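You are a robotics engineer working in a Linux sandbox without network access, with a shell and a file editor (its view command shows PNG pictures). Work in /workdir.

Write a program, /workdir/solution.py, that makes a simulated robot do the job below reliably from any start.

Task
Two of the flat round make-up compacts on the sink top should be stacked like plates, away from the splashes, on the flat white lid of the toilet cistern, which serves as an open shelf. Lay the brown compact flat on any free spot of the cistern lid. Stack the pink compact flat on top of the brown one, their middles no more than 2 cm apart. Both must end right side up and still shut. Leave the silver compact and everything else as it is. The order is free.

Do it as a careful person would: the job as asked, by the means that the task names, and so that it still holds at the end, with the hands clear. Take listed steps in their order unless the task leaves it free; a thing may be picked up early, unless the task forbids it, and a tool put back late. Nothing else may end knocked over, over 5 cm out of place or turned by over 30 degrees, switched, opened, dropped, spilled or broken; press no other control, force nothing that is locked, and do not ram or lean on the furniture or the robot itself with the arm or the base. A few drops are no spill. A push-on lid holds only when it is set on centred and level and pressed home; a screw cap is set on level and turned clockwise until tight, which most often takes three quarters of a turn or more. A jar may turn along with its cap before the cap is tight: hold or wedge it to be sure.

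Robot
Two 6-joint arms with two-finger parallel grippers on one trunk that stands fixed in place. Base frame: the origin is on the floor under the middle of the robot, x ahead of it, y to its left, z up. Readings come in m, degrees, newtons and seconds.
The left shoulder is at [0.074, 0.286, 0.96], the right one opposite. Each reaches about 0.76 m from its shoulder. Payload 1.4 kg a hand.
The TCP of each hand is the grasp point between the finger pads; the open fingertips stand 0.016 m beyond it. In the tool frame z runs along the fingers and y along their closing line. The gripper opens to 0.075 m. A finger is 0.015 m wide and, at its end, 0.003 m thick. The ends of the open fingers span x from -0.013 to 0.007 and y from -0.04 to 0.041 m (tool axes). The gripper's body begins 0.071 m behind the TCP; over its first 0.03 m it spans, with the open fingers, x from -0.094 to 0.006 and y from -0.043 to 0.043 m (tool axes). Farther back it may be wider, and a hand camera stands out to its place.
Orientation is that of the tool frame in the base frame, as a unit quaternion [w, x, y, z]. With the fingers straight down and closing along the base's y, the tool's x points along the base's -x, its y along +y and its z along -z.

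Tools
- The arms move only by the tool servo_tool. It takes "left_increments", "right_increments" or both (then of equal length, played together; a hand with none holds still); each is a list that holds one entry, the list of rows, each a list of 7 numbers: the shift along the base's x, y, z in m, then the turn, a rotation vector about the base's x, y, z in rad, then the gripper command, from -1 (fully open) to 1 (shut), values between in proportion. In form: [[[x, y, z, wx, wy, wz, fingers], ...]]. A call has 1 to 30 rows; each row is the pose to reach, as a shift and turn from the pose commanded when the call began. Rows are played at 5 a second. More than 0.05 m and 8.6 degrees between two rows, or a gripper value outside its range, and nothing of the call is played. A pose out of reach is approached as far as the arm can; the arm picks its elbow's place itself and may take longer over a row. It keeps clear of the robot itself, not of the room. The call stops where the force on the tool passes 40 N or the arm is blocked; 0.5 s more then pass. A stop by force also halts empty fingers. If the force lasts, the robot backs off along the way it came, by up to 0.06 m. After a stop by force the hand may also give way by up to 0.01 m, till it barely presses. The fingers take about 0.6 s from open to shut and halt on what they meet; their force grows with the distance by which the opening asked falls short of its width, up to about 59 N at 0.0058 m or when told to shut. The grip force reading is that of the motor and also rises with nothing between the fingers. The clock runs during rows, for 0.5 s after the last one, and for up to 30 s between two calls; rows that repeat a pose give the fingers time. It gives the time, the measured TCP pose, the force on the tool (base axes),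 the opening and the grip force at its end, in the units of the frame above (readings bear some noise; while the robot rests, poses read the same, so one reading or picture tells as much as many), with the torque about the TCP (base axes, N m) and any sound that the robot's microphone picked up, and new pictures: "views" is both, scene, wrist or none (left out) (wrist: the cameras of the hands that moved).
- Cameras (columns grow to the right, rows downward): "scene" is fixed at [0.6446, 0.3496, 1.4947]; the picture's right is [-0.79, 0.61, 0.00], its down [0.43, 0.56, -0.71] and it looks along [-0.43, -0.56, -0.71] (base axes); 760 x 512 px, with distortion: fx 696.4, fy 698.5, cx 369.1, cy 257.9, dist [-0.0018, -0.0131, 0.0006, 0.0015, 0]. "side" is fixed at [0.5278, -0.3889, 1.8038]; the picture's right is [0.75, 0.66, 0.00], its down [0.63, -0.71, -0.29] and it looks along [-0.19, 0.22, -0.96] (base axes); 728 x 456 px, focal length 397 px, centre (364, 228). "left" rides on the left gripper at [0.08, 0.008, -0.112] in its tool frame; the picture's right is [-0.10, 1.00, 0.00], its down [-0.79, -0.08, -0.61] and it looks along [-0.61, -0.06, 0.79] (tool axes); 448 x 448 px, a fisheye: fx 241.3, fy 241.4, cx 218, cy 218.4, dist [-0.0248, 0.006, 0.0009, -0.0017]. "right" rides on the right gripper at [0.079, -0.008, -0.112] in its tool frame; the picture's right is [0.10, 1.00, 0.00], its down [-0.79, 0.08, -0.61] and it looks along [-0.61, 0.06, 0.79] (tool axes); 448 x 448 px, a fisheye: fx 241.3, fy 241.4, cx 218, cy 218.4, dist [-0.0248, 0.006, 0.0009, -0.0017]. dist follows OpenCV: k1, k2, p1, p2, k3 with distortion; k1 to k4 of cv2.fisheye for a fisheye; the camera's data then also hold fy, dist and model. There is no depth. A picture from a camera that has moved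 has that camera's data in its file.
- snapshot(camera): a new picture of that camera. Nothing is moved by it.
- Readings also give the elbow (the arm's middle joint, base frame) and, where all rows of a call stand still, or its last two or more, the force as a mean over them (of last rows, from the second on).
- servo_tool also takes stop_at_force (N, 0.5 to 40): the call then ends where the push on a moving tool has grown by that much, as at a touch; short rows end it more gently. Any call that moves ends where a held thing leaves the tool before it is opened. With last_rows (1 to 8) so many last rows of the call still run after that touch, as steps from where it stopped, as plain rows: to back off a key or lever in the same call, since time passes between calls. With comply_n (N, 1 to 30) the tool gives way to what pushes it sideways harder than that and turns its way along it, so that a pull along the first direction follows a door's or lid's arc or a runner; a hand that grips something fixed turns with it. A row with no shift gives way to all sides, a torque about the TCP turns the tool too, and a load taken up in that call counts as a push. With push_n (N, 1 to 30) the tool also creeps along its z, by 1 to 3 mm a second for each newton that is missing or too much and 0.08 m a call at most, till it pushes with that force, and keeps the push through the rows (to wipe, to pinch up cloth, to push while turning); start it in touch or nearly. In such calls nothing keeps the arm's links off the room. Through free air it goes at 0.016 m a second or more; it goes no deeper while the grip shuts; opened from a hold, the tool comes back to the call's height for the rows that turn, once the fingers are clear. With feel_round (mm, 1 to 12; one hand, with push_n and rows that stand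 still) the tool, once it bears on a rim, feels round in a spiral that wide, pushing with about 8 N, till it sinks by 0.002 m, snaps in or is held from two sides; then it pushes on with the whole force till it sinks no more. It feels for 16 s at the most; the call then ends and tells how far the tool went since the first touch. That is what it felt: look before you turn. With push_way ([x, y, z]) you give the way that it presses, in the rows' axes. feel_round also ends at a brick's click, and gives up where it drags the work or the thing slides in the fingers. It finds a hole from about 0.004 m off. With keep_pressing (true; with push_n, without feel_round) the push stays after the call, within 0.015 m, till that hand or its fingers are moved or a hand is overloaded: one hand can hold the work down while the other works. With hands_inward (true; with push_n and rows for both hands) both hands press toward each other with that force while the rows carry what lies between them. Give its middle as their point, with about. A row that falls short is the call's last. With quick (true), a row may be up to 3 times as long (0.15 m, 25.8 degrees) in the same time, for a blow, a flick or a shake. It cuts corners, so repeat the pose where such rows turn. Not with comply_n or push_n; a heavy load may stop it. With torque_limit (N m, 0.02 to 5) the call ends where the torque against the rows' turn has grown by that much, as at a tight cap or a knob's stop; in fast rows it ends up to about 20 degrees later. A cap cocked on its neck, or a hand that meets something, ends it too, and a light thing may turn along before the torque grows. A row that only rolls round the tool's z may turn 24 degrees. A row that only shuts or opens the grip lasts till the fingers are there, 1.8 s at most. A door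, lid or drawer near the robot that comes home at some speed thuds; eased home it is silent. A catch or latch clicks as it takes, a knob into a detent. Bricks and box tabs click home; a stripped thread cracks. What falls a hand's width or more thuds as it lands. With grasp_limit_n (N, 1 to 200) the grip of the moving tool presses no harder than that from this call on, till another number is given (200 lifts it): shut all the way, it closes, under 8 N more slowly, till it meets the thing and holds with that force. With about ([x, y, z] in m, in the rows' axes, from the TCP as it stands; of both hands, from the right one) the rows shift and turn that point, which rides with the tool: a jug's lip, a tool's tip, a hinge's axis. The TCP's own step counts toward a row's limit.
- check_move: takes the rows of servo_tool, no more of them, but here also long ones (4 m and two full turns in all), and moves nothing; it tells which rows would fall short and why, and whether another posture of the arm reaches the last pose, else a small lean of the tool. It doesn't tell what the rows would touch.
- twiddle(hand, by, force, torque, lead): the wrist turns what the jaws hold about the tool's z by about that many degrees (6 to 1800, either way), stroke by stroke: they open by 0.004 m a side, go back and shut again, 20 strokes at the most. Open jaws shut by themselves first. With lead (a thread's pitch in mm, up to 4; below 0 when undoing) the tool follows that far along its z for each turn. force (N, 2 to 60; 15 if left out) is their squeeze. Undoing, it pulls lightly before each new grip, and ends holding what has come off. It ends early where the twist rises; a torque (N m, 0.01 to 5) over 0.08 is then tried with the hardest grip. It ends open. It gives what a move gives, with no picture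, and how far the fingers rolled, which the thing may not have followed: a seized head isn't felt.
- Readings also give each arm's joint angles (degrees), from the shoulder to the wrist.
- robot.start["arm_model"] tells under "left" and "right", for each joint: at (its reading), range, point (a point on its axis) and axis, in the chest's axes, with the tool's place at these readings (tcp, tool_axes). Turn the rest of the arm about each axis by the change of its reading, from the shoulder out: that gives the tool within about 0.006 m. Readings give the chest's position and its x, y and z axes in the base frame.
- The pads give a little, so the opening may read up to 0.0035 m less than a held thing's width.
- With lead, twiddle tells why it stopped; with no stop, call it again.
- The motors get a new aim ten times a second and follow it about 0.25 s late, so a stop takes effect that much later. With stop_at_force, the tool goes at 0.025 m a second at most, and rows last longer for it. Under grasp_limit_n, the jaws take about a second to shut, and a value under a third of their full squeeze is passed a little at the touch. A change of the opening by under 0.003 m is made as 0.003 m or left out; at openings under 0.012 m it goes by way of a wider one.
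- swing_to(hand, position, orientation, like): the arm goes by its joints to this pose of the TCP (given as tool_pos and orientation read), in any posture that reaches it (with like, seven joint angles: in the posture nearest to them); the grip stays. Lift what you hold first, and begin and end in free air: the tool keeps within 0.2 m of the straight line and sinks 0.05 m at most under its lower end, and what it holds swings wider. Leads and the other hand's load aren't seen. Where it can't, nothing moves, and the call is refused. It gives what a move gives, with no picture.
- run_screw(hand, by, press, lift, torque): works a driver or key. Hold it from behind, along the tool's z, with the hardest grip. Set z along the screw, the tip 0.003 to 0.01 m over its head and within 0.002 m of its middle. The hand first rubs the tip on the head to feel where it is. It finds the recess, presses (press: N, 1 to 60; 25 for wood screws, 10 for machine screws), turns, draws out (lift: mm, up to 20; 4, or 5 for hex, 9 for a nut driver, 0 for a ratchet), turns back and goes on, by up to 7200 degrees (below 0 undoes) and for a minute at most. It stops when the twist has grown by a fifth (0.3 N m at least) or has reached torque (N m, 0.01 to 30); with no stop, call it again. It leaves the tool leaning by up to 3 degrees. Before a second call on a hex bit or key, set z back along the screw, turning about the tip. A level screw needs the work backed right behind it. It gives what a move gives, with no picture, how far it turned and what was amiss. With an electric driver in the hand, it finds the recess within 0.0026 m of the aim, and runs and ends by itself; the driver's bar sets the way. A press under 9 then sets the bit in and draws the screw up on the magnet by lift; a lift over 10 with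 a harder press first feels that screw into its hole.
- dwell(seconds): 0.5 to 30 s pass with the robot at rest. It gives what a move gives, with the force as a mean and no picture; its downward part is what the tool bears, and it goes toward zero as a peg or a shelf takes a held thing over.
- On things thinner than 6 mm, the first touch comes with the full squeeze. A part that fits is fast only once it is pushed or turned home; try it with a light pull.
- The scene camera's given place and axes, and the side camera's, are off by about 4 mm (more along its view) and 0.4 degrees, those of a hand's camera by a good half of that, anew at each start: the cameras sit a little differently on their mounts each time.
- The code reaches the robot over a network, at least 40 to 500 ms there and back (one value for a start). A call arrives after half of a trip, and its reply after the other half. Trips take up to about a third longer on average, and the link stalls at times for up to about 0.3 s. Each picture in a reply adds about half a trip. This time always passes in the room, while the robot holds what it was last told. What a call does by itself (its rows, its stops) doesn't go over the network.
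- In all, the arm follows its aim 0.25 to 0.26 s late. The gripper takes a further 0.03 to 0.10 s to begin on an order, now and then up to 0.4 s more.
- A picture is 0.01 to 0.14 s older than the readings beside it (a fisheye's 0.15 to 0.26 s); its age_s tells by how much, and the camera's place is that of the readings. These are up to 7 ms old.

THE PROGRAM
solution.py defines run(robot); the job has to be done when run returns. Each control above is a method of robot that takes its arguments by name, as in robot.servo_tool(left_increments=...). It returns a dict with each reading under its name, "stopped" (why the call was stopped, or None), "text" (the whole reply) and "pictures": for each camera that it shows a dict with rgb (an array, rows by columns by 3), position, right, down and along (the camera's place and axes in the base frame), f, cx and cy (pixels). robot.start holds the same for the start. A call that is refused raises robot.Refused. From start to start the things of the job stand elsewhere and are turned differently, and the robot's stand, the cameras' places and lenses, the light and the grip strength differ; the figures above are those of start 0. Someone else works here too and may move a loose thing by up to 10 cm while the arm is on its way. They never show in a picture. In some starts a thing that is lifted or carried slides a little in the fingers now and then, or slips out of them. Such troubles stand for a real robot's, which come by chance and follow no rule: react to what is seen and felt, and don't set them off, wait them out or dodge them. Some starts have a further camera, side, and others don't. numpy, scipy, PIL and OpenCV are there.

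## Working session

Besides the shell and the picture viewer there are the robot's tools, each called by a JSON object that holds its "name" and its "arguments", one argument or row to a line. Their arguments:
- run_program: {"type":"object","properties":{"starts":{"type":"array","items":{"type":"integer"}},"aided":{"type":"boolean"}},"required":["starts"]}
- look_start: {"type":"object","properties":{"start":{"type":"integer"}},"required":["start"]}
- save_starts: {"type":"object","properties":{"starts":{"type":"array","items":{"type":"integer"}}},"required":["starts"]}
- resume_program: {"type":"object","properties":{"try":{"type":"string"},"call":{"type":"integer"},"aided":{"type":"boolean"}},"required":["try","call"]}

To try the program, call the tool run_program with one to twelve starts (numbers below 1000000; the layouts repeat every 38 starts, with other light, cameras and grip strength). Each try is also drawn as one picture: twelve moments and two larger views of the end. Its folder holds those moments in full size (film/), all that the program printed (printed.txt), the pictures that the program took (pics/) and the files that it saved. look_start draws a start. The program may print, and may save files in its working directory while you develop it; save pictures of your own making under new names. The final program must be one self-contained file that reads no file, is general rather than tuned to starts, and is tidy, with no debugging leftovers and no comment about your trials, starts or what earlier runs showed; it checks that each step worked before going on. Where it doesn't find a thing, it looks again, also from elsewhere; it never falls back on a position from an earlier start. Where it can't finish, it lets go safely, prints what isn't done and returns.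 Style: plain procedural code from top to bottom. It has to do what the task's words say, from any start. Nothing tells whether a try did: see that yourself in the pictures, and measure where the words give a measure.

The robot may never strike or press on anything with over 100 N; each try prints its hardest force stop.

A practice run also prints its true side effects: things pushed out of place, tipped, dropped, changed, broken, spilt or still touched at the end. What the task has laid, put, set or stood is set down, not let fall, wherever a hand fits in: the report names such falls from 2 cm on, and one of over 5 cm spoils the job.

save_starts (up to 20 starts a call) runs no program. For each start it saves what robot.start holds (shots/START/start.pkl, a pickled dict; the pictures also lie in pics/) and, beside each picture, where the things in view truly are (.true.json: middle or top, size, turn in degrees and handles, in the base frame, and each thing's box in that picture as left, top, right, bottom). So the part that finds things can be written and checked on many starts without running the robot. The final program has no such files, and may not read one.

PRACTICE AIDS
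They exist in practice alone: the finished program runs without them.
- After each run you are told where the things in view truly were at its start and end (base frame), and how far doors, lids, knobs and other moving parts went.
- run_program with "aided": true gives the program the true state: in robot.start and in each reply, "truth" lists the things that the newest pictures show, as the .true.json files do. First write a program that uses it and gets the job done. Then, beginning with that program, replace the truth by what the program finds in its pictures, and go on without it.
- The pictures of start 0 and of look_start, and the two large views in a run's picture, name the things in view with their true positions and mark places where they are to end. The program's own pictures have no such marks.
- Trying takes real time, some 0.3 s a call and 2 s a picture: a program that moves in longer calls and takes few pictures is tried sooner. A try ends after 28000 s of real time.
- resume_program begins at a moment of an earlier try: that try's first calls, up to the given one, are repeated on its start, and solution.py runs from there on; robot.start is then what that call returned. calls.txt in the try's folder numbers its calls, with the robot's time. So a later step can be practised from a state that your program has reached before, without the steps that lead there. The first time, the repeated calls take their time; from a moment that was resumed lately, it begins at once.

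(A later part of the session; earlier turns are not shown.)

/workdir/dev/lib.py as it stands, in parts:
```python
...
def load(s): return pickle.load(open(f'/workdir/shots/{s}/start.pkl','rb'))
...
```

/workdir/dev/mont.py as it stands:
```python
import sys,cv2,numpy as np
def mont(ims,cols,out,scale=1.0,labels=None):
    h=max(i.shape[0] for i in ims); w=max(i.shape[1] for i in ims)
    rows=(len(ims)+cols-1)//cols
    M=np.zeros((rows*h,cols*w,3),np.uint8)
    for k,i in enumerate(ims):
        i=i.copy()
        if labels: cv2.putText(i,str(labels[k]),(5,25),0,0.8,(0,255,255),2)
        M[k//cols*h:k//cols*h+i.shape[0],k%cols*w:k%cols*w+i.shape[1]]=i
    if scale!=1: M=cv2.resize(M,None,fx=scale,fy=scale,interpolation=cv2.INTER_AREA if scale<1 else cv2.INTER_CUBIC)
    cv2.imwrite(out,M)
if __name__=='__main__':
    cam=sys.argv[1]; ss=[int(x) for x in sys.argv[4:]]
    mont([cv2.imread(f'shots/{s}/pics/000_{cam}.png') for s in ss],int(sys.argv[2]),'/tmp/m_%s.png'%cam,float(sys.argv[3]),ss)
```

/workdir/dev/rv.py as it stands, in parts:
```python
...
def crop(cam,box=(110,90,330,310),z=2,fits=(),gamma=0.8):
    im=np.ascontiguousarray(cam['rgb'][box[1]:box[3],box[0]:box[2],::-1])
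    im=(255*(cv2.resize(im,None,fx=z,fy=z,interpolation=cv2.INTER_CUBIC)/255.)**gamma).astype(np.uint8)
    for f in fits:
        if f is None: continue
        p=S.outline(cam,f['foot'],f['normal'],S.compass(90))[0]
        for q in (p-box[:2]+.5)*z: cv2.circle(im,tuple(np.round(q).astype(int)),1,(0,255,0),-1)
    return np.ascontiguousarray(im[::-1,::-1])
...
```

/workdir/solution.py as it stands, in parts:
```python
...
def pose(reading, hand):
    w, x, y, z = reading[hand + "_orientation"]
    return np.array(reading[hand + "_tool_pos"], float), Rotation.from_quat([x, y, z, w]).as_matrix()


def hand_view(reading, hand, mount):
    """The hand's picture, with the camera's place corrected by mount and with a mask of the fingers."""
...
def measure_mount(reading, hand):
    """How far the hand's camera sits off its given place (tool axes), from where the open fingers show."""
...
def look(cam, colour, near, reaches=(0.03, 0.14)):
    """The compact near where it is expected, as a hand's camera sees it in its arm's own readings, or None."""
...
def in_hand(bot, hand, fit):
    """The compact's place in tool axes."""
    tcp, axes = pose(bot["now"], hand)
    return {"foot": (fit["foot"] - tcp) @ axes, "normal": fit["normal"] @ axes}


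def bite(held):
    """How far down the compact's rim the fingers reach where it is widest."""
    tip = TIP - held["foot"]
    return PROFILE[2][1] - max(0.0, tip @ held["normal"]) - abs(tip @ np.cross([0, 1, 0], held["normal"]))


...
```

View /tmp/m.png

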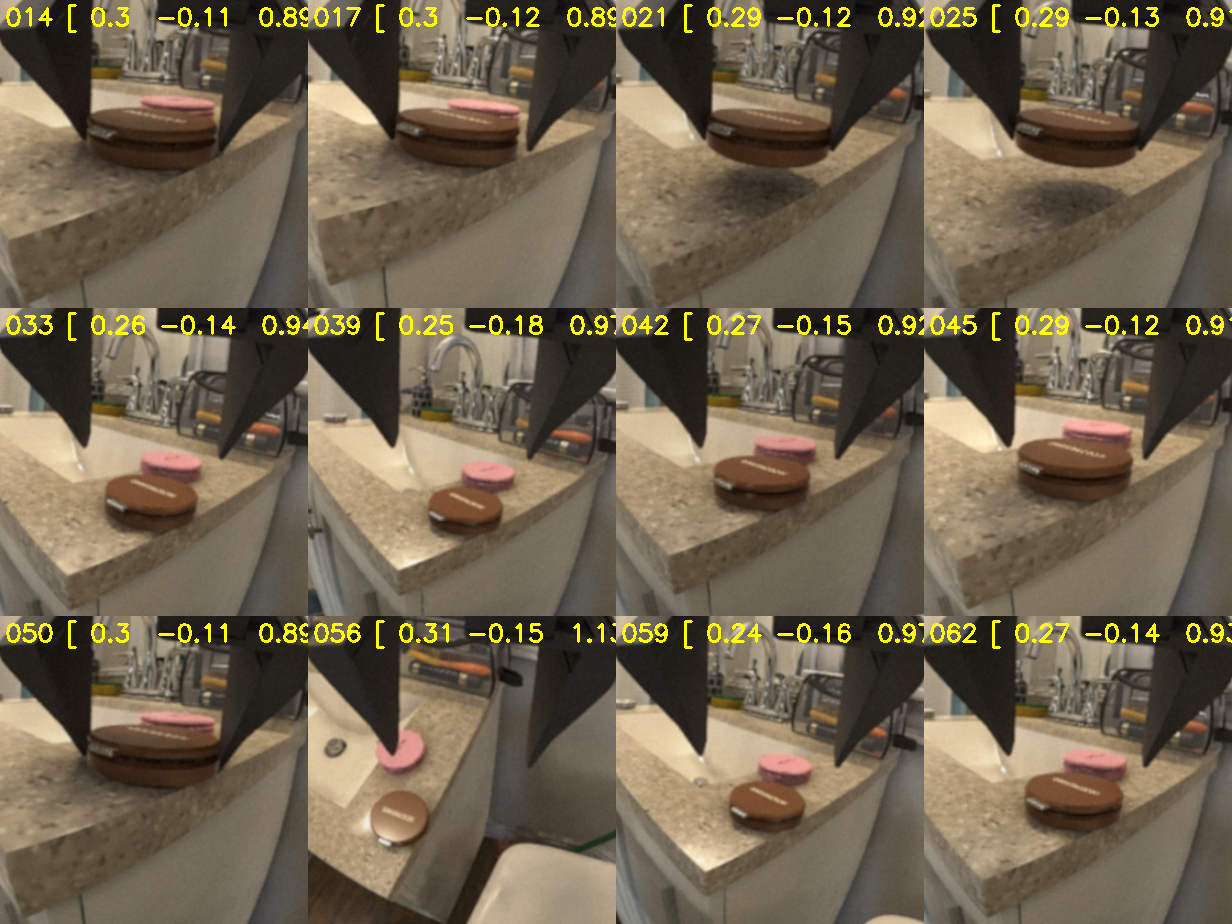

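{"name": "save_starts", "arguments": {
  "starts": [209]
}}

```text
shots/209: start.pkl, pics/000_scene.true.json, pics/000_right.true.json, pics/000_left.true.json, pics/000_side.true.json
```

```bash
cd /workdir && cat > dev/t23.py <<'E'
import sys,glob,cv2,json,pickle,numpy as np
sys.path.insert(0,'dev'); sys.path.insert(0,'.')
from mont import mont
import solution as S
from rv import crop
d=pickle.load(open('shots/209/start.pkl','rb'))
mount=S.measure_mount(d,'right'); tcp,ax=S.pose(d,'right'); c=d['pictures']['right']
M=lambda c:np.array([c['right'],c['down'],c['along']]).T
Rt=ax.T@M(c); pt=(np.array(c['position'])-tcp)@ax
def view(n,w=0.075):
    c=json.load(open(f'runs/016_start209/pics/{n:03d}_right.json'))
    c={k:(np.array(v) if isinstance(v,list) else v) for k,v in c.items()}
    c['rgb']=cv2.imread(f'runs/016_start209/pics/{n:03d}_right.png')[...,::-1].copy()
    R=S.Rotation.from_matrix(M(c)@Rt.T); q=R.as_quat()
    r={'right_tool_pos':c['position']-R.apply(pt),'right_orientation':q[[3,0,1,2]],'right_width':w,'pictures':{'right':c}}
    return S.hand_view(r,'right',mount),{'now':r}
if __name__=='__main__':
  ims=[];lab=[]
  near={'foot':np.array([.416,-.034,.844]),'normal':S.UP}
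  for n in (6,8,11,14,17,21,25,33,39,42,45,50):
    cam,bot=view(n,.067 if n in(21,25) else .075)
    if n==21: near=dict(near,foot=near['foot']+[-.005,-.005,.028])
    if n==33: near=dict(near,foot=near['foot']-[0,0,.028])
    fits=[]; bf=S.best_fit
    def spy(cam,colour,normal,fs): fits.extend(fs); return bf(cam,colour,normal,fs)
    S.best_fit=spy; f=S.look(cam,'brown',near); S.best_fit=bf
    b=f or max(fits,key=lambda f:f['quality'])
    print(n,f is not None,b['foot'].round(4),np.degrees(b['normal'][:2]).round(1),round(b['quality'],2),'bite',round(1000*S.bite(S.in_hand(bot,'right',b)),1),[round(x['quality'],2) for x in fits])
    if f: near=f
    if n in(14,17,21,50): ims.append(crop(cam,(150,130,290,250),3,[b],0.6)); lab.append(str(n))
  mont(ims,2,'/tmp/m.png',1,lab)
E
sleep 20; python3 dev/t23.py
```

```text
6 True [ 0.4252 -0.0201  0.8555] [-4.  -2.5] 0.83 bite -155.4 [np.float64(0.38), np.float64(0.41), np.float64(0.83), np.float64(0.78), np.float64(0.83), np.float64(0.83), np.float64(0.72), np.float64(0.8)]
8 True [ 0.4194 -0.0218  0.8554] [-3.1 -1.8] 0.75 bite -68.8 [np.float64(0.75), np.float64(0.74), np.float64(0.75), np.float64(0.75), np.float64(0.52), np.float64(0.74), np.float64(0.66), np.float64(0.52)]
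11 True [ 0.4173 -0.022   0.8544] [-2.4 -1.8] 0.74 bite -18.1 [np.float64(0.74), np.float64(0.6), np.float64(0.58), np.float64(0.57), np.float64(0.36), np.float64(0.55), np.float64(0.49), np.float64(0.43)]
14 True [ 0.4126 -0.0286  0.8561] [-4.3 -0.5] 0.67 bite 11.3 [np.float64(0.67), np.float64(0.66), np.float64(0.65), np.float64(0.53), np.float64(0.65), np.float64(0.53), np.float64(0.65), np.float64(0.4)]
17 True [ 0.4136 -0.0293  0.857 ] [-4.6 -0.8] 0.63 bite 12.2 [np.float64(0.62), np.float64(0.52), np.float64(0.57), np.float64(0.5), np.float64(0.27), np.float64(0.5), np.float64(0.53), np.float64(0.63)]
21 True [ 0.4114 -0.0308  0.8783] [-0.6 -0.1] 0.81 bite 3.9 [np.float64(0.45), np.float64(0.81), np.float64(0.8), np.float64(0.3), np.float64(0.3), np.float64(0.81), np.float64(0.62), np.float64(0.49)]
25 True [ 0.417  -0.0255  0.8794] [0.  1.1] 0.64 bite -8.9 [np.float64(0.66), np.float64(0.64), np.float64(0.62), np.float64(0.64), np.float64(0.28), np.float64(0.61), np.float64(0.63), np.float64(0.67)]
33 True [ 0.4191 -0.0245  0.8565] [-3.2 -1.9] 0.79 bite -87.0 [np.float64(0.65), np.float64(0.78), np.float64(0.78), np.float64(0.79), np.float64(0.78), np.float64(0.78), np.float64(0.54), np.float64(0.78)]
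39 True [ 0.4253 -0.0241  0.8553] [-3.7 -2.5] 0.81 bite -161.7 [np.float64(0.81), np.float64(0.81), np.float64(0.81), np.float64(0.81), np.float64(0.32), np.float64(0.81), np.float64(0.81), np.float64(0.81)]
42 True [ 0.4186 -0.0249  0.8553] [-3.1 -1.6] 0.75 bite -66.5 [np.float64(0.74), np.float64(0.75), np.float64(0.74), np.float64(0.55), np.float64(0.57), np.float64(0.55), np.float64(0.49), np.float64(0.54)]
45 True [ 0.4157 -0.0248  0.8545] [-2.8 -1.6] 0.74 bite -18.8 [np.float64(0.74), np.float64(0.53), np.float64(0.54), np.float64(0.5), np.float64(0.39), np.float64(0.52), np.float64(0.59), np.float64(0.66)]
50 True [ 0.4156 -0.0262  0.854 ] [-3.  -1.9] 0.6 bite 13.4 [np.float64(0.6), np.float64(0.56), np.float64(0.54), np.float64(0.53), np.float64(0.56), np.float64(0.55), np.float64(0.56), np.float64(0.41)]
```

```bash
cd /workdir && cmp solution.py dev/final_016.py && echo identical && wc -l solution.py && python3 -m py_compile solution.py && echo compiles && grep -n "open(\|pickle\|truth\|imwrite\|DEV\|np.load\|json" solution.py; cat solution.py
```

```text
identical
862 solution.py
compiles
"""Lays the brown compact on the cistern lid and stacks the pink one on it.

A compact is described by its "foot" (the middle of its underside) and its "normal" (its axis). The arms' readings are
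only good to some millimetres and degrees, so every grasp and set-down is steered by the hand's own camera.
"""
import cv2
import numpy as np
from scipy.spatial.transform import Rotation

UP = np.array([0.0, 0.0, 1.0])

# A compact's sizes, its side view as (radius, height), and the furniture's sizes.
RADIUS, THICK, GROOVE = 0.035, 0.0175, 0.0116
PROFILE = [(0.034, 0.0), (0.035, 0.001), (0.035, 0.0155), (0.0333, 0.0175)]
COUNTER_Z, CISTERN_Z, CISTERN_WIDTH = 0.844, 0.745, 0.216

# How firmly a fit keeps its x, y, z and two leans in a fixed and in a riding camera, and its search windows in pixels.
FIXED, RIDING = np.array([0, 0, 2, 2, 2]), np.array([0, 0, 0, 0.2, 0.2])
WIDE, MEDIUM, NARROW = (12, 10, 7, 4, 2.5, 2), (9, 6, 4, 2.5, 2), (4, 3, 2)
CELL = 0.005

# The fingers in tool axes: their lowest corner, their face as (x, z) and their back as (z, thickness).
TIP = np.array([0.006, 0.0, 0.0168])
FINGER_FACE = [(0.006, 0.0168), (-0.007, 0.0168), (-0.0155, 0.007), (-0.026, -0.009), (-0.05, -0.045), (0.006, -0.06)]
FINGER_BACK = [(0.0168, 0.0028), (0.014, 0.0033), (0.0, 0.0058), (-0.01, 0.008), (-0.02, 0.0121), (-0.04, 0.0207),
               (-0.06, 0.026)]
OPEN, SHUT, SQUEEZE = -1.0, 1.0, 50

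# The arms: where they wait and look from, their headings in degrees, and the stages of an approach.
SHOULDER = {"left": np.array([0.06, 0.3, 0.96]), "right": np.array([0.06, -0.3, 0.96])}
REST = {"left": np.array([0.27, 0.3, 1.04]), "right": np.array([0.31, -0.22, 1.04])}
LOOKOUTS = [((0.42, -0.1, 1.03), 20), ((0.36, -0.22, 1.04), 0), ((0.46, -0.03, 1.0), -15), ((0.33, -0.33, 1.06), 25)]
HEADINGS = {"left": (-40, 15), "right": (-25, 60)}
GAPS = (0.12, 0.06, 0.025, 0.025, 0.002, 0.002, 0.002, 0.002)
TRAVEL_Z, LIFT = 0.96, 0.035


# Geometry and cameras

def unit(v):
    return v / np.linalg.norm(v, axis=-1, keepdims=True)


def compass(count):
    turn = np.linspace(0, 2 * np.pi, count, endpoint=False)
    return np.stack([np.cos(turn), np.sin(turn)], 1)


def plan_axes(yaw):
    return np.array([[np.cos(yaw), np.sin(yaw)], [-np.sin(yaw), np.cos(yaw)]])


def level_axes(normal):
    """Two axes in the plane with this normal, close to the base's x and y."""
    second = unit(np.cross(normal, [1.0, 0.0, 0.0]))
    return np.stack([np.cross(second, normal), second])


def grid(low, high, step, heights):
    axes = np.arange(low[0], high[0], step), np.arange(low[1], high[1], step), heights
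    return np.stack(np.meshgrid(*axes, indexing="ij"), -1).reshape(-1, 3)


def project(cam, points):
    """Pixels (..., 2) of base-frame points (..., 3)."""
    d = np.asarray(points, float) - cam["position"]
    x, y, z = d @ cam["right"], d @ cam["down"], d @ cam["along"]
    k = cam.get("dist", np.zeros(5))
    if cam.get("model") == "fisheye":
        r = np.hypot(x, y) + 1e-9
        t = np.arctan2(r, z)
        t2 = t * t
        gain = t * (1 + t2 * (k[0] + t2 * (k[1] + t2 * (k[2] + t2 * k[3])))) / r
        u, v = x * gain, y * gain
    else:
        a, b = np.clip(x / np.maximum(z, 1e-3), -1.5, 1.5), np.clip(y / np.maximum(z, 1e-3), -1.5, 1.5)
        r2 = a * a + b * b
        gain = 1 + r2 * (k[0] + r2 * (k[1] + r2 * k[4]))
        u = a * gain + 2 * k[2] * a * b + k[3] * (r2 + 2 * a * a)
        v = b * gain + k[2] * (r2 + 2 * b * b) + 2 * k[3] * a * b
    return np.stack([cam["f"] * u + cam["cx"], cam.get("fy", cam["f"]) * v + cam["cy"]], -1)


def sample(image, pixels):
    """Values of a float picture at pixels (..., 2); 0 outside it."""
    flat = pixels.reshape(-1, 2).astype(np.float32)
    grid = np.resize(flat, (-(-len(flat) // 256), 256, 2))
    values = cv2.remap(image, grid, None, cv2.INTER_LINEAR)
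    return values.reshape(-1, *image.shape[2:])[:len(flat)].reshape(pixels.shape[:-1] + image.shape[2:])


# Seeing a compact

def shades(rgb):
    """Redness, yellowness and brightness, as logarithms, so that light and colour cast only shift them."""
    r, g, b = np.moveaxis(np.log(np.maximum(rgb, 0) + 8.0), -1, 0)
    return r - g, g - b, (r + g) / 2


def tint(rgb, colour, own=4.3):
    """A value that is higher on a compact of this colour, and of the brightness own, than on what surrounds it."""
    red, yellow, bright = shades(rgb)
    if colour == "pink":
        return 0.8 * red - 0.6 * yellow + 0.4 * np.clip(bright - min(own - 0.15, 4.7), -0.5, 0)
    return red + 0.3 * yellow - 0.25 * np.clip(bright - own, -0.2, 1.0)


def has_colour(rgb, colour):
    red, yellow, bright = shades(rgb)
    if colour == "pink":
        return (red - yellow > 0.14) & (red > 0.1) & (yellow < 0.17) & (bright > 4.0)
    return (red > 0.1) & (yellow > 0.0) & (red + yellow > np.clip(0.5 * bright - 1.9, 0.2, 0.4)) & (bright < 5.1)


def candidates(cam, colour, places, count):
    """Those of the places (n, 3) where a compact of this colour would stand out best from its ground."""
    picture = cv2.GaussianBlur(cam["rgb"].astype(np.float32), (0, 0), 1.2)
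    tints = tint(picture, colour).astype(np.float32)
    coloured = has_colour(picture, colour).astype(np.float32)
    share = sample(cv2.blur(coloured, (9, 9)), project(cam, places + UP * THICK * 0.7))
    places = places[share > 0.2]
    if not len(places):
        return []
    out = compass(20) @ level_axes(UP)
    behind = (places - cam["position"]) @ out.T > 0
    rim = places[:, None] + behind[..., None] * UP * THICK
    inner, outer = project(cam, rim + out * (RADIUS - 0.007)), project(cam, rim + out * (RADIUS + 0.007))
    seen = ~hidden(cam, rim + out * RADIUS)
    count_seen = np.maximum(seen.sum(1), 15)
    step = np.clip(sample(tints, inner) - sample(tints, outer), -0.1, 0.2)
    score = (step * seen).sum(1) * (sample(coloured, inner) * seen).sum(1) / count_seen ** 2
    best = []
    while len(best) < count and score.max() > 0.03:
        best.append(places[score.argmax()])
        score[np.linalg.norm((places - best[-1])[:, :2], axis=1) < 0.03] = 0
    return best


def surface(foot, normal):
    """Points on the rims of a compact whose underside has its middle at foot."""
    ring = compass(120) @ level_axes(normal)
    return np.concatenate([foot + r * ring + h * normal for r, h in PROFILE])


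def outline(cam, foot, normal, ways):
    """For each direction in the picture, the compact's outermost pixel and the point that it shows."""
    points = surface(foot, normal)
    pixels = project(cam, points)
    outermost = (pixels @ ways.T).argmax(0)
    return pixels[outermost], points[outermost]


def cover(cam, point_sets):
    """A mask of the pixels that these convex bodies take up."""
    mask = np.zeros(cam["rgb"].shape[:2], np.float32)
    for points in point_sets:
        cv2.fillConvexPoly(mask, cv2.convexHull(np.round(project(cam, points)).astype(np.int32)), 1.0)
    return cv2.dilate(mask, np.ones((7, 7)))


def hidden(cam, points):
    """Which of the points lie behind the camera's own fingers or behind another compact."""
    pixels = project(cam, points)
    rows, columns = cam["rgb"].shape[:2]
    unseen = ((pixels < 2) | (pixels > [columns - 3, rows - 3])).any(-1)
    if "fingers" in cam:
        aside = np.abs((points - cam["tcp"]) @ cam["closing"]) > cam["width"] / 2 + 0.001
        unseen |= aside & (sample(cam["fingers"], pixels) > 0)
    if "screen" in cam:
        unseen |= sample(cam["screen"], pixels) > 0
    return unseen


def robust_step(guess, misses, slopes, weight, firmness, scale):
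    """Solves misses + slopes @ step = 0, paying little heed to misses beyond scale; firmness pulls the result to 0."""
    step = np.zeros(len(guess))
    for _ in range(8):
        w = weight / (1 + ((misses + slopes @ step) / scale) ** 2) ** 1.5
        step = -np.linalg.solve(slopes.T @ (slopes * w[:, None]) + np.diag(firmness ** 2 + 1e-4),
                                slopes.T @ (w * misses) + firmness ** 2 * guess)
    return guess + step


def peaks(strength, steps):
    """Where along each search line its strength is highest: the index, and the place to a fraction of a step."""
    peak = strength.argmax(1)
    near = (np.abs(np.arange(strength.shape[1]) - peak[:, None]) <= 2) * strength ** 2 + 1e-12
    return (np.arange(len(peak)), peak), (near * steps).sum(1) / near.sum(1)


def search_lines(picture, pixels, ways, window):
    """The colours along short lines through the pixels, the steps that they stand for, and a bias to the middle."""
    steps = np.arange(-window - 2, window + 2.1, 0.5)
    lines, across = pixels[:, None] + steps[:, None] * ways[:, None], ways[:, None, ::-1] * [1, -1]
    colours = np.mean([sample(picture, lines + s * across) for s in (-2, -1, 0, 1, 2)], 0)
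    return colours, steps[4:-4], np.exp(-0.5 * (steps[4:-4] / window) ** 2)


def find_rim(picture, colour, pixels, ways, window):
    """How far out along ways the compact's colour ends, and how plainly."""
    colours, steps, bias = search_lines(picture, pixels, ways, window)
    tints = tint(colours, colour, np.median(shades(colours[:, 0])[2]))
    fall = np.maximum(tints[:, :-8] - tints[:, 8:], 0)
    slope = np.linalg.norm(colours[:, 3:-5] - colours[:, 5:-3], axis=-1) / (colours[:, 4:-4].mean(-1) + 30)
    peak, shift = peaks(fall * np.sqrt(slope) * bias, steps)
    return shift, np.clip(fall[peak] / 0.08, 0, 1)


def find_groove(picture, pixels, ways, window):
    """How far along ways the dark line between lid and base lies, and how plainly."""
    colours, steps, bias = search_lines(picture, pixels, ways, window)
    bright = shades(colours)[2]
    depth = np.maximum(np.minimum(bright[:, :-8], bright[:, 8:]) - bright[:, 4:-4], 0)
    peak, shift = peaks(depth * bias, steps)
    return shift, np.clip(depth[peak] / 0.06 - 0.2, 0, 1)


def fit_compact(cam, colour, foot, normal, firmness, windows=WIDE):
    """Fits the compact's outline and groove to the picture; firmness says how far its axis and height are known."""
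    picture = cv2.GaussianBlur(cam["rgb"].astype(np.float32), (0, 0), 0.7)
    fine, leans = compass(360), level_axes(normal)
    toward = unit(leans @ (cam["position"] - foot))
    front = compass(48)[np.argsort(compass(48) @ toward)[-18:]]
    side_on = "fingers" in cam and unit(cam["position"] - foot) @ normal < 0.56
    guess = np.zeros(5)

    def posed(g):
        return foot + g[:3] * 0.001, unit(normal + np.radians(g[3:]) @ leans)

    def groove(g, turn=0.0):
        middle, axis = posed(g)
        return middle + GROOVE * axis + RADIUS * front @ plan_axes(turn) @ level_axes(axis)

    for window in windows:
        rim, points = outline(cam, *posed(guess), fine)
        length = np.cumsum(np.minimum(np.linalg.norm(rim - np.roll(rim, 1, 0), axis=1), 4) + 0.05)
        chosen = np.searchsorted(length, np.linspace(0, length[-1], 64, endpoint=False))
        window = max(2.0, window * min(1.0, length[-1] / 250))
        line = project(cam, groove(guess))
        ways, crossings = fine[chosen], unit(project(cam, groove(guess, 0.01)) - line)[:, ::-1] * [1, -1]
        shifts, weight = np.concatenate([find_rim(picture, colour, rim[chosen], ways, window),
                                         find_groove(picture, line, crossings, window)], 1)
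        seen = np.concatenate([~hidden(cam, points[chosen]), 2.0 * side_on * ~hidden(cam, groove(guess))])

        def places(g):
            return np.concatenate([(outline(cam, *posed(g), ways)[0] * ways).sum(1),
                                   (project(cam, groove(g)) * crossings).sum(1)])

        found = places(guess) + shifts
        slopes = np.stack([places(guess + 0.2 * e) - places(guess - 0.2 * e) for e in np.eye(5)], 1) / 0.4
        guess = robust_step(guess, -shifts, slopes, weight * seen, firmness * max(1, window / 3), window / 2)
    quality = np.sum(weight * seen * (np.abs(places(guess) - found) < 1.0)) / max(seen.sum(), 44)
    return {"foot": posed(guess)[0], "normal": posed(guess)[1], "quality": quality}


def read_lid(cam, fit):
    """The lid's colour (black if it is hidden) and the heading of its lettering. The tab sits square to that."""
    steps = np.arange(-0.028, 0.0281, 0.001)
    flat = np.stack(np.meshgrid(steps, steps, indexing="ij"), -1).reshape(-1, 2)
    flat = flat[np.linalg.norm(flat, axis=1) <= 0.028]
    points = fit["foot"] + THICK * fit["normal"] + flat @ level_axes(fit["normal"])
    seen = ~hidden(cam, points)
    if seen.mean() < 0.3:
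        return np.zeros(3), 0.0
    flat, colours = flat[seen], sample(cam["rgb"].astype(np.float32), project(cam, points[seen]))
    bright = shades(colours)[2]
    x, y = flat.T / 0.028
    terms = np.stack([x * 0 + 1, x, y, x * x, x * y, y * y], 1)
    marks = robust_step(np.zeros(6), np.median(bright) - bright, terms, np.ones(len(x)), np.ones(6), 0.06)
    marks = np.abs(bright - np.median(bright) - terms @ marks)
    headings = np.radians(np.arange(0, 180, 3))
    along, across = flat @ [np.cos(headings), np.sin(headings)], flat @ [-np.sin(headings), np.cos(headings)]
    band = np.exp(-0.5 * (across / 0.003) ** 2) * (np.abs(along) < 0.018) * (np.abs(along) > 0.004)
    ink = marks @ band / (band.sum(0) + 1e-6)
    return np.median(colours, 0), headings[ink.argmax()]


def best_fit(cam, colour, normal, fits):
    """The fit that matches best, leans least from normal and has the right lid, with its lettering; or None."""
    for fit in sorted(fits, key=lambda fit: 0.6 * np.linalg.norm(fit["normal"] - normal) - fit["quality"]):
        rgb, fit["lettering"] = read_lid(cam, fit)
        red, yellow, bright = shades(rgb)
        pink_lid = red - yellow > 0.15 and bright > 4.8
        if colour == "pink" or not pink_lid:
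            return fit
    return None


# Seeing the fingers

def finger_edges(side, width):
    """The inner and the outer edge of a finger, as its camera sees them, in tool axes."""
    inner = np.array([(x, side * (width / 2 + 0.0005), z) for x, z in FINGER_FACE])
    outer = np.array([(0.006, side * (width / 2 + thick), z) for z, thick in FINGER_BACK])
    return inner, outer


def pose(reading, hand):
    w, x, y, z = reading[hand + "_orientation"]
    return np.array(reading[hand + "_tool_pos"], float), Rotation.from_quat([x, y, z, w]).as_matrix()


def hand_view(reading, hand, mount):
    """The hand's picture, with the camera's place corrected by mount and with a mask of the fingers."""
    tcp, axes = pose(reading, hand)
    width = reading[hand + "_width"]
    cam = dict(reading["pictures"][hand], tcp=tcp, closing=axes[:, 1], width=width)
    cam["position"] = cam["position"] + axes @ mount
    cam["fingers"] = cover(cam, [tcp + np.concatenate(finger_edges(side, width)) @ axes.T for side in (-1, 1)])
    return cam


def measure_mount(reading, hand):
    """How far the hand's camera sits off its given place (tool axes), from where the open fingers show."""
    tcp, axes = pose(reading, hand)
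< truncated lines 320-532 >
...FIXED)
        for low, high, height in regions:
            places = candidates(cam, colour, grid(low, high, 0.006, height + offsets), 3)
            found = [fit_compact(cam, colour, place, UP, firmness) for place in places]
            fits.append(best_fit(cam, colour, UP, [fit for fit in found if lies_flat(bot, fit)]))
    best = max(filter(None, fits), key=lambda fit: fit["quality"], default=None)
    return best if best and best["quality"] > 0.75 else None


def look(cam, colour, near, reaches=(0.03, 0.14)):
    """The compact near where it is expected, as a hand's camera sees it in its arm's own readings, or None."""
    fits = [fit_compact(cam, colour, near["foot"], near["normal"], RIDING, windows) for windows in (NARROW, MEDIUM)]
    for reach in reaches:
        if max(fit["quality"] for fit in fits) > 0.88:
            break
        heights = near["foot"][2] + np.arange(-0.032, 0.033, 0.008) * min(1.0, reach / 0.03)
        places = grid(near["foot"] - reach, near["foot"] + reach, max(0.003, reach / 25), heights)
        fits += [fit_compact(cam, colour, p, near["normal"], RIDING) for p in candidates(cam, colour, places, 3)]
    fit = best_fit(cam, colour, near["normal"], fits)
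    return fit if fit and fit["quality"] > 0.6 else None


# Taking a compact

def cistern_heading(bot, point):
    """A heading at the cistern that keeps the hand's camera between the sink top and the raised toilet lid."""
    return np.arcsin(np.clip((cistern_place(bot, point)[1] + 0.047) / 0.135, -0.92, 0.0))


def grip_pose(fit, axes, gap=0.0):
    """Where the TCP stands when the fingertips flank the compact's middle, or are still gap away along their line."""
    return fit["foot"] - axes @ (TIP + [0.0, 0.0, gap])


def plan_grasp(bot, hand, fit):
    """Heading and tilt of a grasp that keeps the fingers off the lid's tab, and how far it lies out of easy reach."""
    first, last = HEADINGS[hand]
    if on_cistern(bot, fit["foot"]):
        first, last = np.degrees(cistern_heading(bot, fit["foot"])) + [-10, 10]
    x, y, _ = fit["foot"] - SHOULDER[hand]
    plans = []
    for yaw in np.arange(first, last + 1, 5):
        for tilt in np.arange(44, 55, 2):
            axes = hand_axes(np.radians(yaw), np.radians(tilt), fit["normal"])
            beyond = max(0.0, stretch(hand, grip_pose(fit, axes), axes) - 0.5)
            tab = np.degrees(np.arccos(abs(np.cos(fit["lettering"] - np.radians(yaw)))))
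            cost = 0.5 * abs(yaw - np.degrees(np.arctan2(y, x))) + 5 * max(0, 43 - tab) + 3 * tilt + 8000 * beyond
            plans.append((cost, np.radians(yaw), np.radians(tilt), beyond))
    return min(plans)[1:]


def better_hand(bot, fit):
    beyond = {hand: plan_grasp(bot, hand, fit)[2] for hand in SHOULDER}
    return "right" if beyond["right"] <= beyond["left"] + 0.008 else "left"


def in_hand(bot, hand, fit):
    """The compact's place in tool axes."""
    tcp, axes = pose(bot["now"], hand)
    return {"foot": (fit["foot"] - tcp) @ axes, "normal": fit["normal"] @ axes}


def bite(held):
    """How far down the compact's rim the fingers reach where it is widest."""
    tip = TIP - held["foot"]
    return PROFILE[2][1] - max(0.0, tip @ held["normal"]) - abs(tip @ np.cross([0, 1, 0], held["normal"]))


def close_in(bot, hand, colour, fit):
    """Approaches along the fingers' line, looking at each stage. Returns the compact and whether they flank it."""
    yaw, tilt, _ = plan_grasp(bot, hand, fit)
    rise(bot, hand, TRAVEL_Z)
    axes = hand_axes(yaw, tilt)
    move(bot, hand, np.append(grip_pose(fit, axes, GAPS[0])[:2], TRAVEL_Z), axes)
    gaps = list(GAPS)
    while gaps:
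        gap = gaps.pop(0)
        axes = hand_axes(yaw, tilt, fit["normal"])
        settle(bot, hand, grip_pose(fit, axes, gap), axes, 0.0015 + gap / 10, 0.01 + gap / 6)
        last, fit = fit, look(picture(bot, hand), colour, fit)
        if not lies_flat(bot, fit):
            raise RuntimeError(f"the {colour} compact doesn't show lying in front of the hand")
        if np.linalg.norm(fit["foot"] - last["foot"]) > 0.03 + gap / 4:
            return fit, False
        if gap == GAPS[0]:
            if hand == "right" and better_hand(bot, fit) == "left":
                return fit, False
            yaw, tilt, _ = plan_grasp(bot, hand, fit)
        seen = in_hand(bot, hand, fit)
        if bite(seen) > 0.0115 or gap > GAPS[-1] and abs(seen["foot"][1]) < 0.004:
            gaps = [nearer for nearer in gaps if nearer < gap]
    return fit, True


def pick(bot, hand, colour, fit):
    """Grips the compact that the fingers flank and lifts it a little."""
    set_fingers(bot, hand, SHUT)
    if not holds(bot, hand):
        raise RuntimeError(f"the fingers missed the {colour} compact")
    tcp, axes = pose(bot["now"], hand)
    bot["source"] = dict(fit, yaw=heading(axes))
    bot["held"] = dict(in_hand(bot, hand, fit), colour=colour)
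    bot["held"]["foot"][1] = 0.0
    move(bot, hand, tcp + LIFT * UP, step=0.01)
    view_past_held(bot, hand)


def held_at(bot, hand):
    tcp, axes = pose(bot["now"], hand)
    return {"foot": tcp + axes @ bot["held"]["foot"], "normal": axes @ bot["held"]["normal"]}


def view_past_held(bot, hand):
    """Measures how the compact now sits in the fingers, and returns the picture with that compact masked."""
    cam, held = picture(bot, hand), bot["held"]
    check_held(bot, hand)
    fit = look(cam, held["colour"], held_at(bot, hand), (0.02,))
    if fit and np.linalg.norm(fit["foot"] - held_at(bot, hand)["foot"]) < 0.03:
        held.update(in_hand(bot, hand, fit))
    return dict(cam, screen=cover(cam, [surface(**held_at(bot, hand))]))


def check_held(bot, hand):
    if not holds(bot, hand):
        raise RuntimeError(f"the {bot['held']['colour']} compact slipped out of the fingers")


# Carrying and setting down

def bring(bot, hand, foot, normal, yaw, tolerance):
    """Takes the held compact's underside to foot, square to normal."""
    held = bot["held"]
    axes = hand_axes(yaw, min(np.arctan2(-held["normal"][0], -held["normal"][2]), np.radians(56)), normal)
    settle(bot, hand, foot - axes @ held["foot"], axes, tolerance, 0.02)
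    check_held(bot, hand)


def source_normal(bot, yaw):
    """The upright as the arm's readings have it at this heading, judged by how the held compact lay."""
    return Rotation.from_rotvec(UP * (yaw - bot["source"]["yaw"])).apply(bot["source"]["normal"])


def shallow(bot):
    """Whether the compact hangs so low in the fingers that it is worth a new grip."""
    return bite(bot["held"]) < 0.009


def carry_to_edge(bot):
    """Takes the held compact along the sink top to where the gap to the cistern is narrow, and looks at the hold."""
    source, (x, y) = bot["source"], bot["cistern"]["end"]
    yaw = (source["yaw"] + cistern_heading(bot, bot["cistern"]["spot"])) / 2
    edge = np.array([min(x, source["foot"][0]), y + 0.14, source["foot"][2] + LIFT])
    bring(bot, "right", edge, source_normal(bot, yaw), yaw, 0.02)
    view_past_held(bot, "right")


def touch_down(bot, hand, depth):
    """Lowers the held compact with a light push till it sinks no more, by depth at the most."""
    top = level = pose(bot["now"], hand)[0][2]
    while top - level < depth:
        play(bot, hand, np.zeros((6, 6)), push_n=3, push_way=[0, 0, -1])
        before, level = level, pose(bot["now"], hand)[0][2]
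        if before - level < 0.0015:
            return
    raise RuntimeError("nothing bore the compact where it was to be set down")


def release(bot, hand):
    """Opens the fingers, draws them back and returns the compact as it is then seen to lie, or None."""
    (tcp, axes), left = pose(bot["now"], hand), held_at(bot, hand)
    set_fingers(bot, hand, OPEN)
    move(bot, hand, tcp + 0.07 * UP - 0.03 * flat_way(heading(axes)), step=0.01)
    return look(picture(bot, hand), bot["held"]["colour"], left)


def lay(bot, hand, foot, yaw, margin):
    """Sets the held compact down on a bare place whose height is known within margin, and returns it as it lies."""
    normal = source_normal(bot, yaw)
    bring(bot, hand, np.append(foot[:2], max(bot["source"]["foot"][2], foot[2]) + LIFT), normal, yaw, 0.02)
    bring(bot, hand, foot + margin * UP, normal, yaw, 0.01)
    view_past_held(bot, hand)
    touch_down(bot, hand, 2 * margin + 0.01)
    return release(bot, hand)


def seat(top, base):
    """How far one compact lies aside of the other's middle (a vector), and how high over its lid."""
    apart = top["foot"] - base["foot"]
    height = apart @ base["normal"]
    return apart - height * base["normal"], height - THICK


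def hover(bot, base, gap, aside=0.0):
    """Holds the pink compact gap over the brown one's lid."""
    foot = base["foot"] + (THICK + gap) * base["normal"] + aside
    bring(bot, "right", foot, base["normal"], cistern_heading(bot, base["foot"]), 0.0025 + gap / 10)


def see_beneath(bot, top, base):
    """The brown compact by the rim that shows under the pink one in the newest picture, else as it was last seen."""
    cam = hand_view(bot["now"], "right", bot["mount"]["right"])
    cam["screen"] = cover(cam, [surface(top["foot"], top["normal"])])
    fit = fit_compact(cam, "brown", top["foot"] - THICK * top["normal"], top["normal"], FIXED, MEDIUM)
    shows = fit["quality"] > 0.5 and np.linalg.norm(fit["foot"] - base["foot"]) < 0.025
    return dict(base, **fit) if shows else base


def stack(bot, known):
    """Centres the held pink compact over the brown one by sight, and sets it down."""
    base, gap = known["brown"], 0.05
    over = np.append(base["foot"][:2], bot["source"]["foot"][2] + LIFT)
    bring(bot, "right", over, base["normal"], cistern_heading(bot, over), 0.02)
    for _ in range(8):
        hover(bot, base, gap)
        base = known["brown"] = look(view_past_held(bot, "right"), "brown", base)
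        if base is None or not on_cistern(bot, base["foot"]):
            raise RuntimeError("the brown compact doesn't show on the cistern lid")
        aside, above = seat(held_at(bot, "right"), base)
        if np.linalg.norm(aside) < 0.006 and above < 0.022:
            break
        gap = 0.035 if np.linalg.norm(aside) > 0.02 else 0.016
    else:
        raise RuntimeError("the pink compact couldn't be centred over the brown one")
    # The soft arm gives way outward as it presses down, so the aim lies short by that much.
    aim = -0.008 * unit((base["foot"] - SHOULDER["right"]) * [1, 1, 0])
    for tries_left in (2, 1, 0):
        hover(bot, base, 0.005, aim)
        touch_down(bot, "right", 0.018)
        aside, _ = seat(held_at(bot, "right"), base)
        if np.linalg.norm(aside) < 0.008 or not tries_left:
            break
        aim = aim - aside
        move(bot, "right", pose(bot["now"], "right")[0] + 0.02 * UP, step=0.01)
    known["pink"] = release(bot, "right")
    if known["pink"]:
        known["brown"] = see_beneath(bot, known["pink"], base)


# The job

def brown_laid(bot, known):
    return bot["laid"] and known["brown"] is not None and on_cistern(bot, known["brown"]["foot"])


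def stacked(bot, known):
    if not brown_laid(bot, known) or known["pink"] is None:
        return False
    aside, above = seat(known["pink"], known["brown"])
    level = known["pink"]["normal"] @ known["brown"]["normal"] > np.cos(np.radians(6))
    return np.linalg.norm(aside) < 0.014 and abs(above) < 0.01 and level


def advance(bot, known):
    """Makes the next move of the job, and notes in known where it leaves the compacts."""
    bot["cistern"] = bot["cistern"] or search(bot, find_cistern, "a free spot on the cistern lid")
    colour = "pink" if brown_laid(bot, known) else "brown"
    fit, known[colour] = known[colour], None
    if fit is None:
        known[colour] = search(bot, lambda cams: survey(bot, cams, colour), f"the {colour} compact")
        return
    hand = better_hand(bot, fit)
    fit, flanked = close_in(bot, hand, colour, fit)
    if not flanked:
        known[colour] = fit
        rest(bot, hand)
        return
    pick(bot, hand, colour, fit)
    regrip = shallow(bot)
    if hand == "right" and not on_cistern(bot, fit["foot"]) and not regrip:
        on_tab = bot["now"]["right_width"] > 2 * RADIUS
        carry_to_edge(bot)
        regrip = on_tab or shallow(bot)
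    if regrip and bot["regrips"] < 7:
        bot["regrips"] += 1
        below = np.append(held_at(bot, hand)["foot"][:2], fit["foot"][2])
        known[colour] = lay(bot, hand, below, heading(pose(bot["now"], hand)[1]), 0.02)
        rest(bot, hand)
    elif hand == "left":
        # The right arm can't reach this one, so the left one sets it down nearer.
        known[colour] = lay(bot, hand, fit["foot"] - [0.12, 0.0, 0.0], bot["source"]["yaw"], 0.012)
        rest(bot, hand)
    elif colour == "pink":
        stack(bot, known)
    else:
        spot = bot["cistern"]["spot"]
        known["brown"] = lay(bot, hand, spot, cistern_heading(bot, spot), 0.035)
        bot["laid"] = True


def clear_hand(bot, hand, known):
    """Puts a compact that is still held back where it was taken, and takes the hand out of the way."""
    if holds(bot, hand):
        rise(bot, hand, COUNTER_Z + 0.06)
        known[bot["held"]["colour"]] = lay(bot, hand, bot["source"]["foot"], bot["source"]["yaw"], 0.012)
    elif bot["grip"][hand] == SHUT:
        rise(bot, hand, pose(bot["now"], hand)[0][2] + 0.04)
        set_fingers(bot, hand, OPEN)
    rest(bot, hand)


def let_go(bot, known):
    """Frees both hands and parks them, with further tries where an arm is stopped."""
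    for hand in SHOULDER:
        for _ in range(3):
            try:
                clear_hand(bot, hand, known)
                break
            except (RuntimeError, bot["robot"].Refused) as trouble:
                print(f"While clearing the {hand} hand: {trouble}.")


def run(robot):
    bot = {"robot": robot, "now": robot.start, "grip": {"left": OPEN, "right": OPEN}, "laid": False, "regrips": 0,
           "vain searches": 0, "mount": {hand: measure_mount(robot.start, hand) for hand in SHOULDER}}
    cams = cameras(bot)
    bot["cistern"] = find_cistern(cams)
    known = {colour: bot["cistern"] and survey(bot, cams, colour) for colour in ("brown", "pink")}
    let_go(bot, known)
    troubles = 0
    for _ in range(32):
        try:
            advance(bot, known)
        except (RuntimeError, robot.Refused) as trouble:
            print(f"Trouble: {trouble}.")
            troubles += 1
            let_go(bot, known)
        if stacked(bot, known) or troubles == 10 or bot["vain searches"] == 2:
            break
    let_go(bot, known)
    if stacked(bot, known):
        print("Done: the brown compact lies on the cistern lid with the pink one on top.")
    elif brown_laid(bot, known):
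        print("Not done: the brown compact lies on the cistern lid, but the pink one isn't stacked on it.")
    else:
        print("Not done: the brown compact isn't seen laid on the cistern lid, and the pink one isn't stacked on it.")
```

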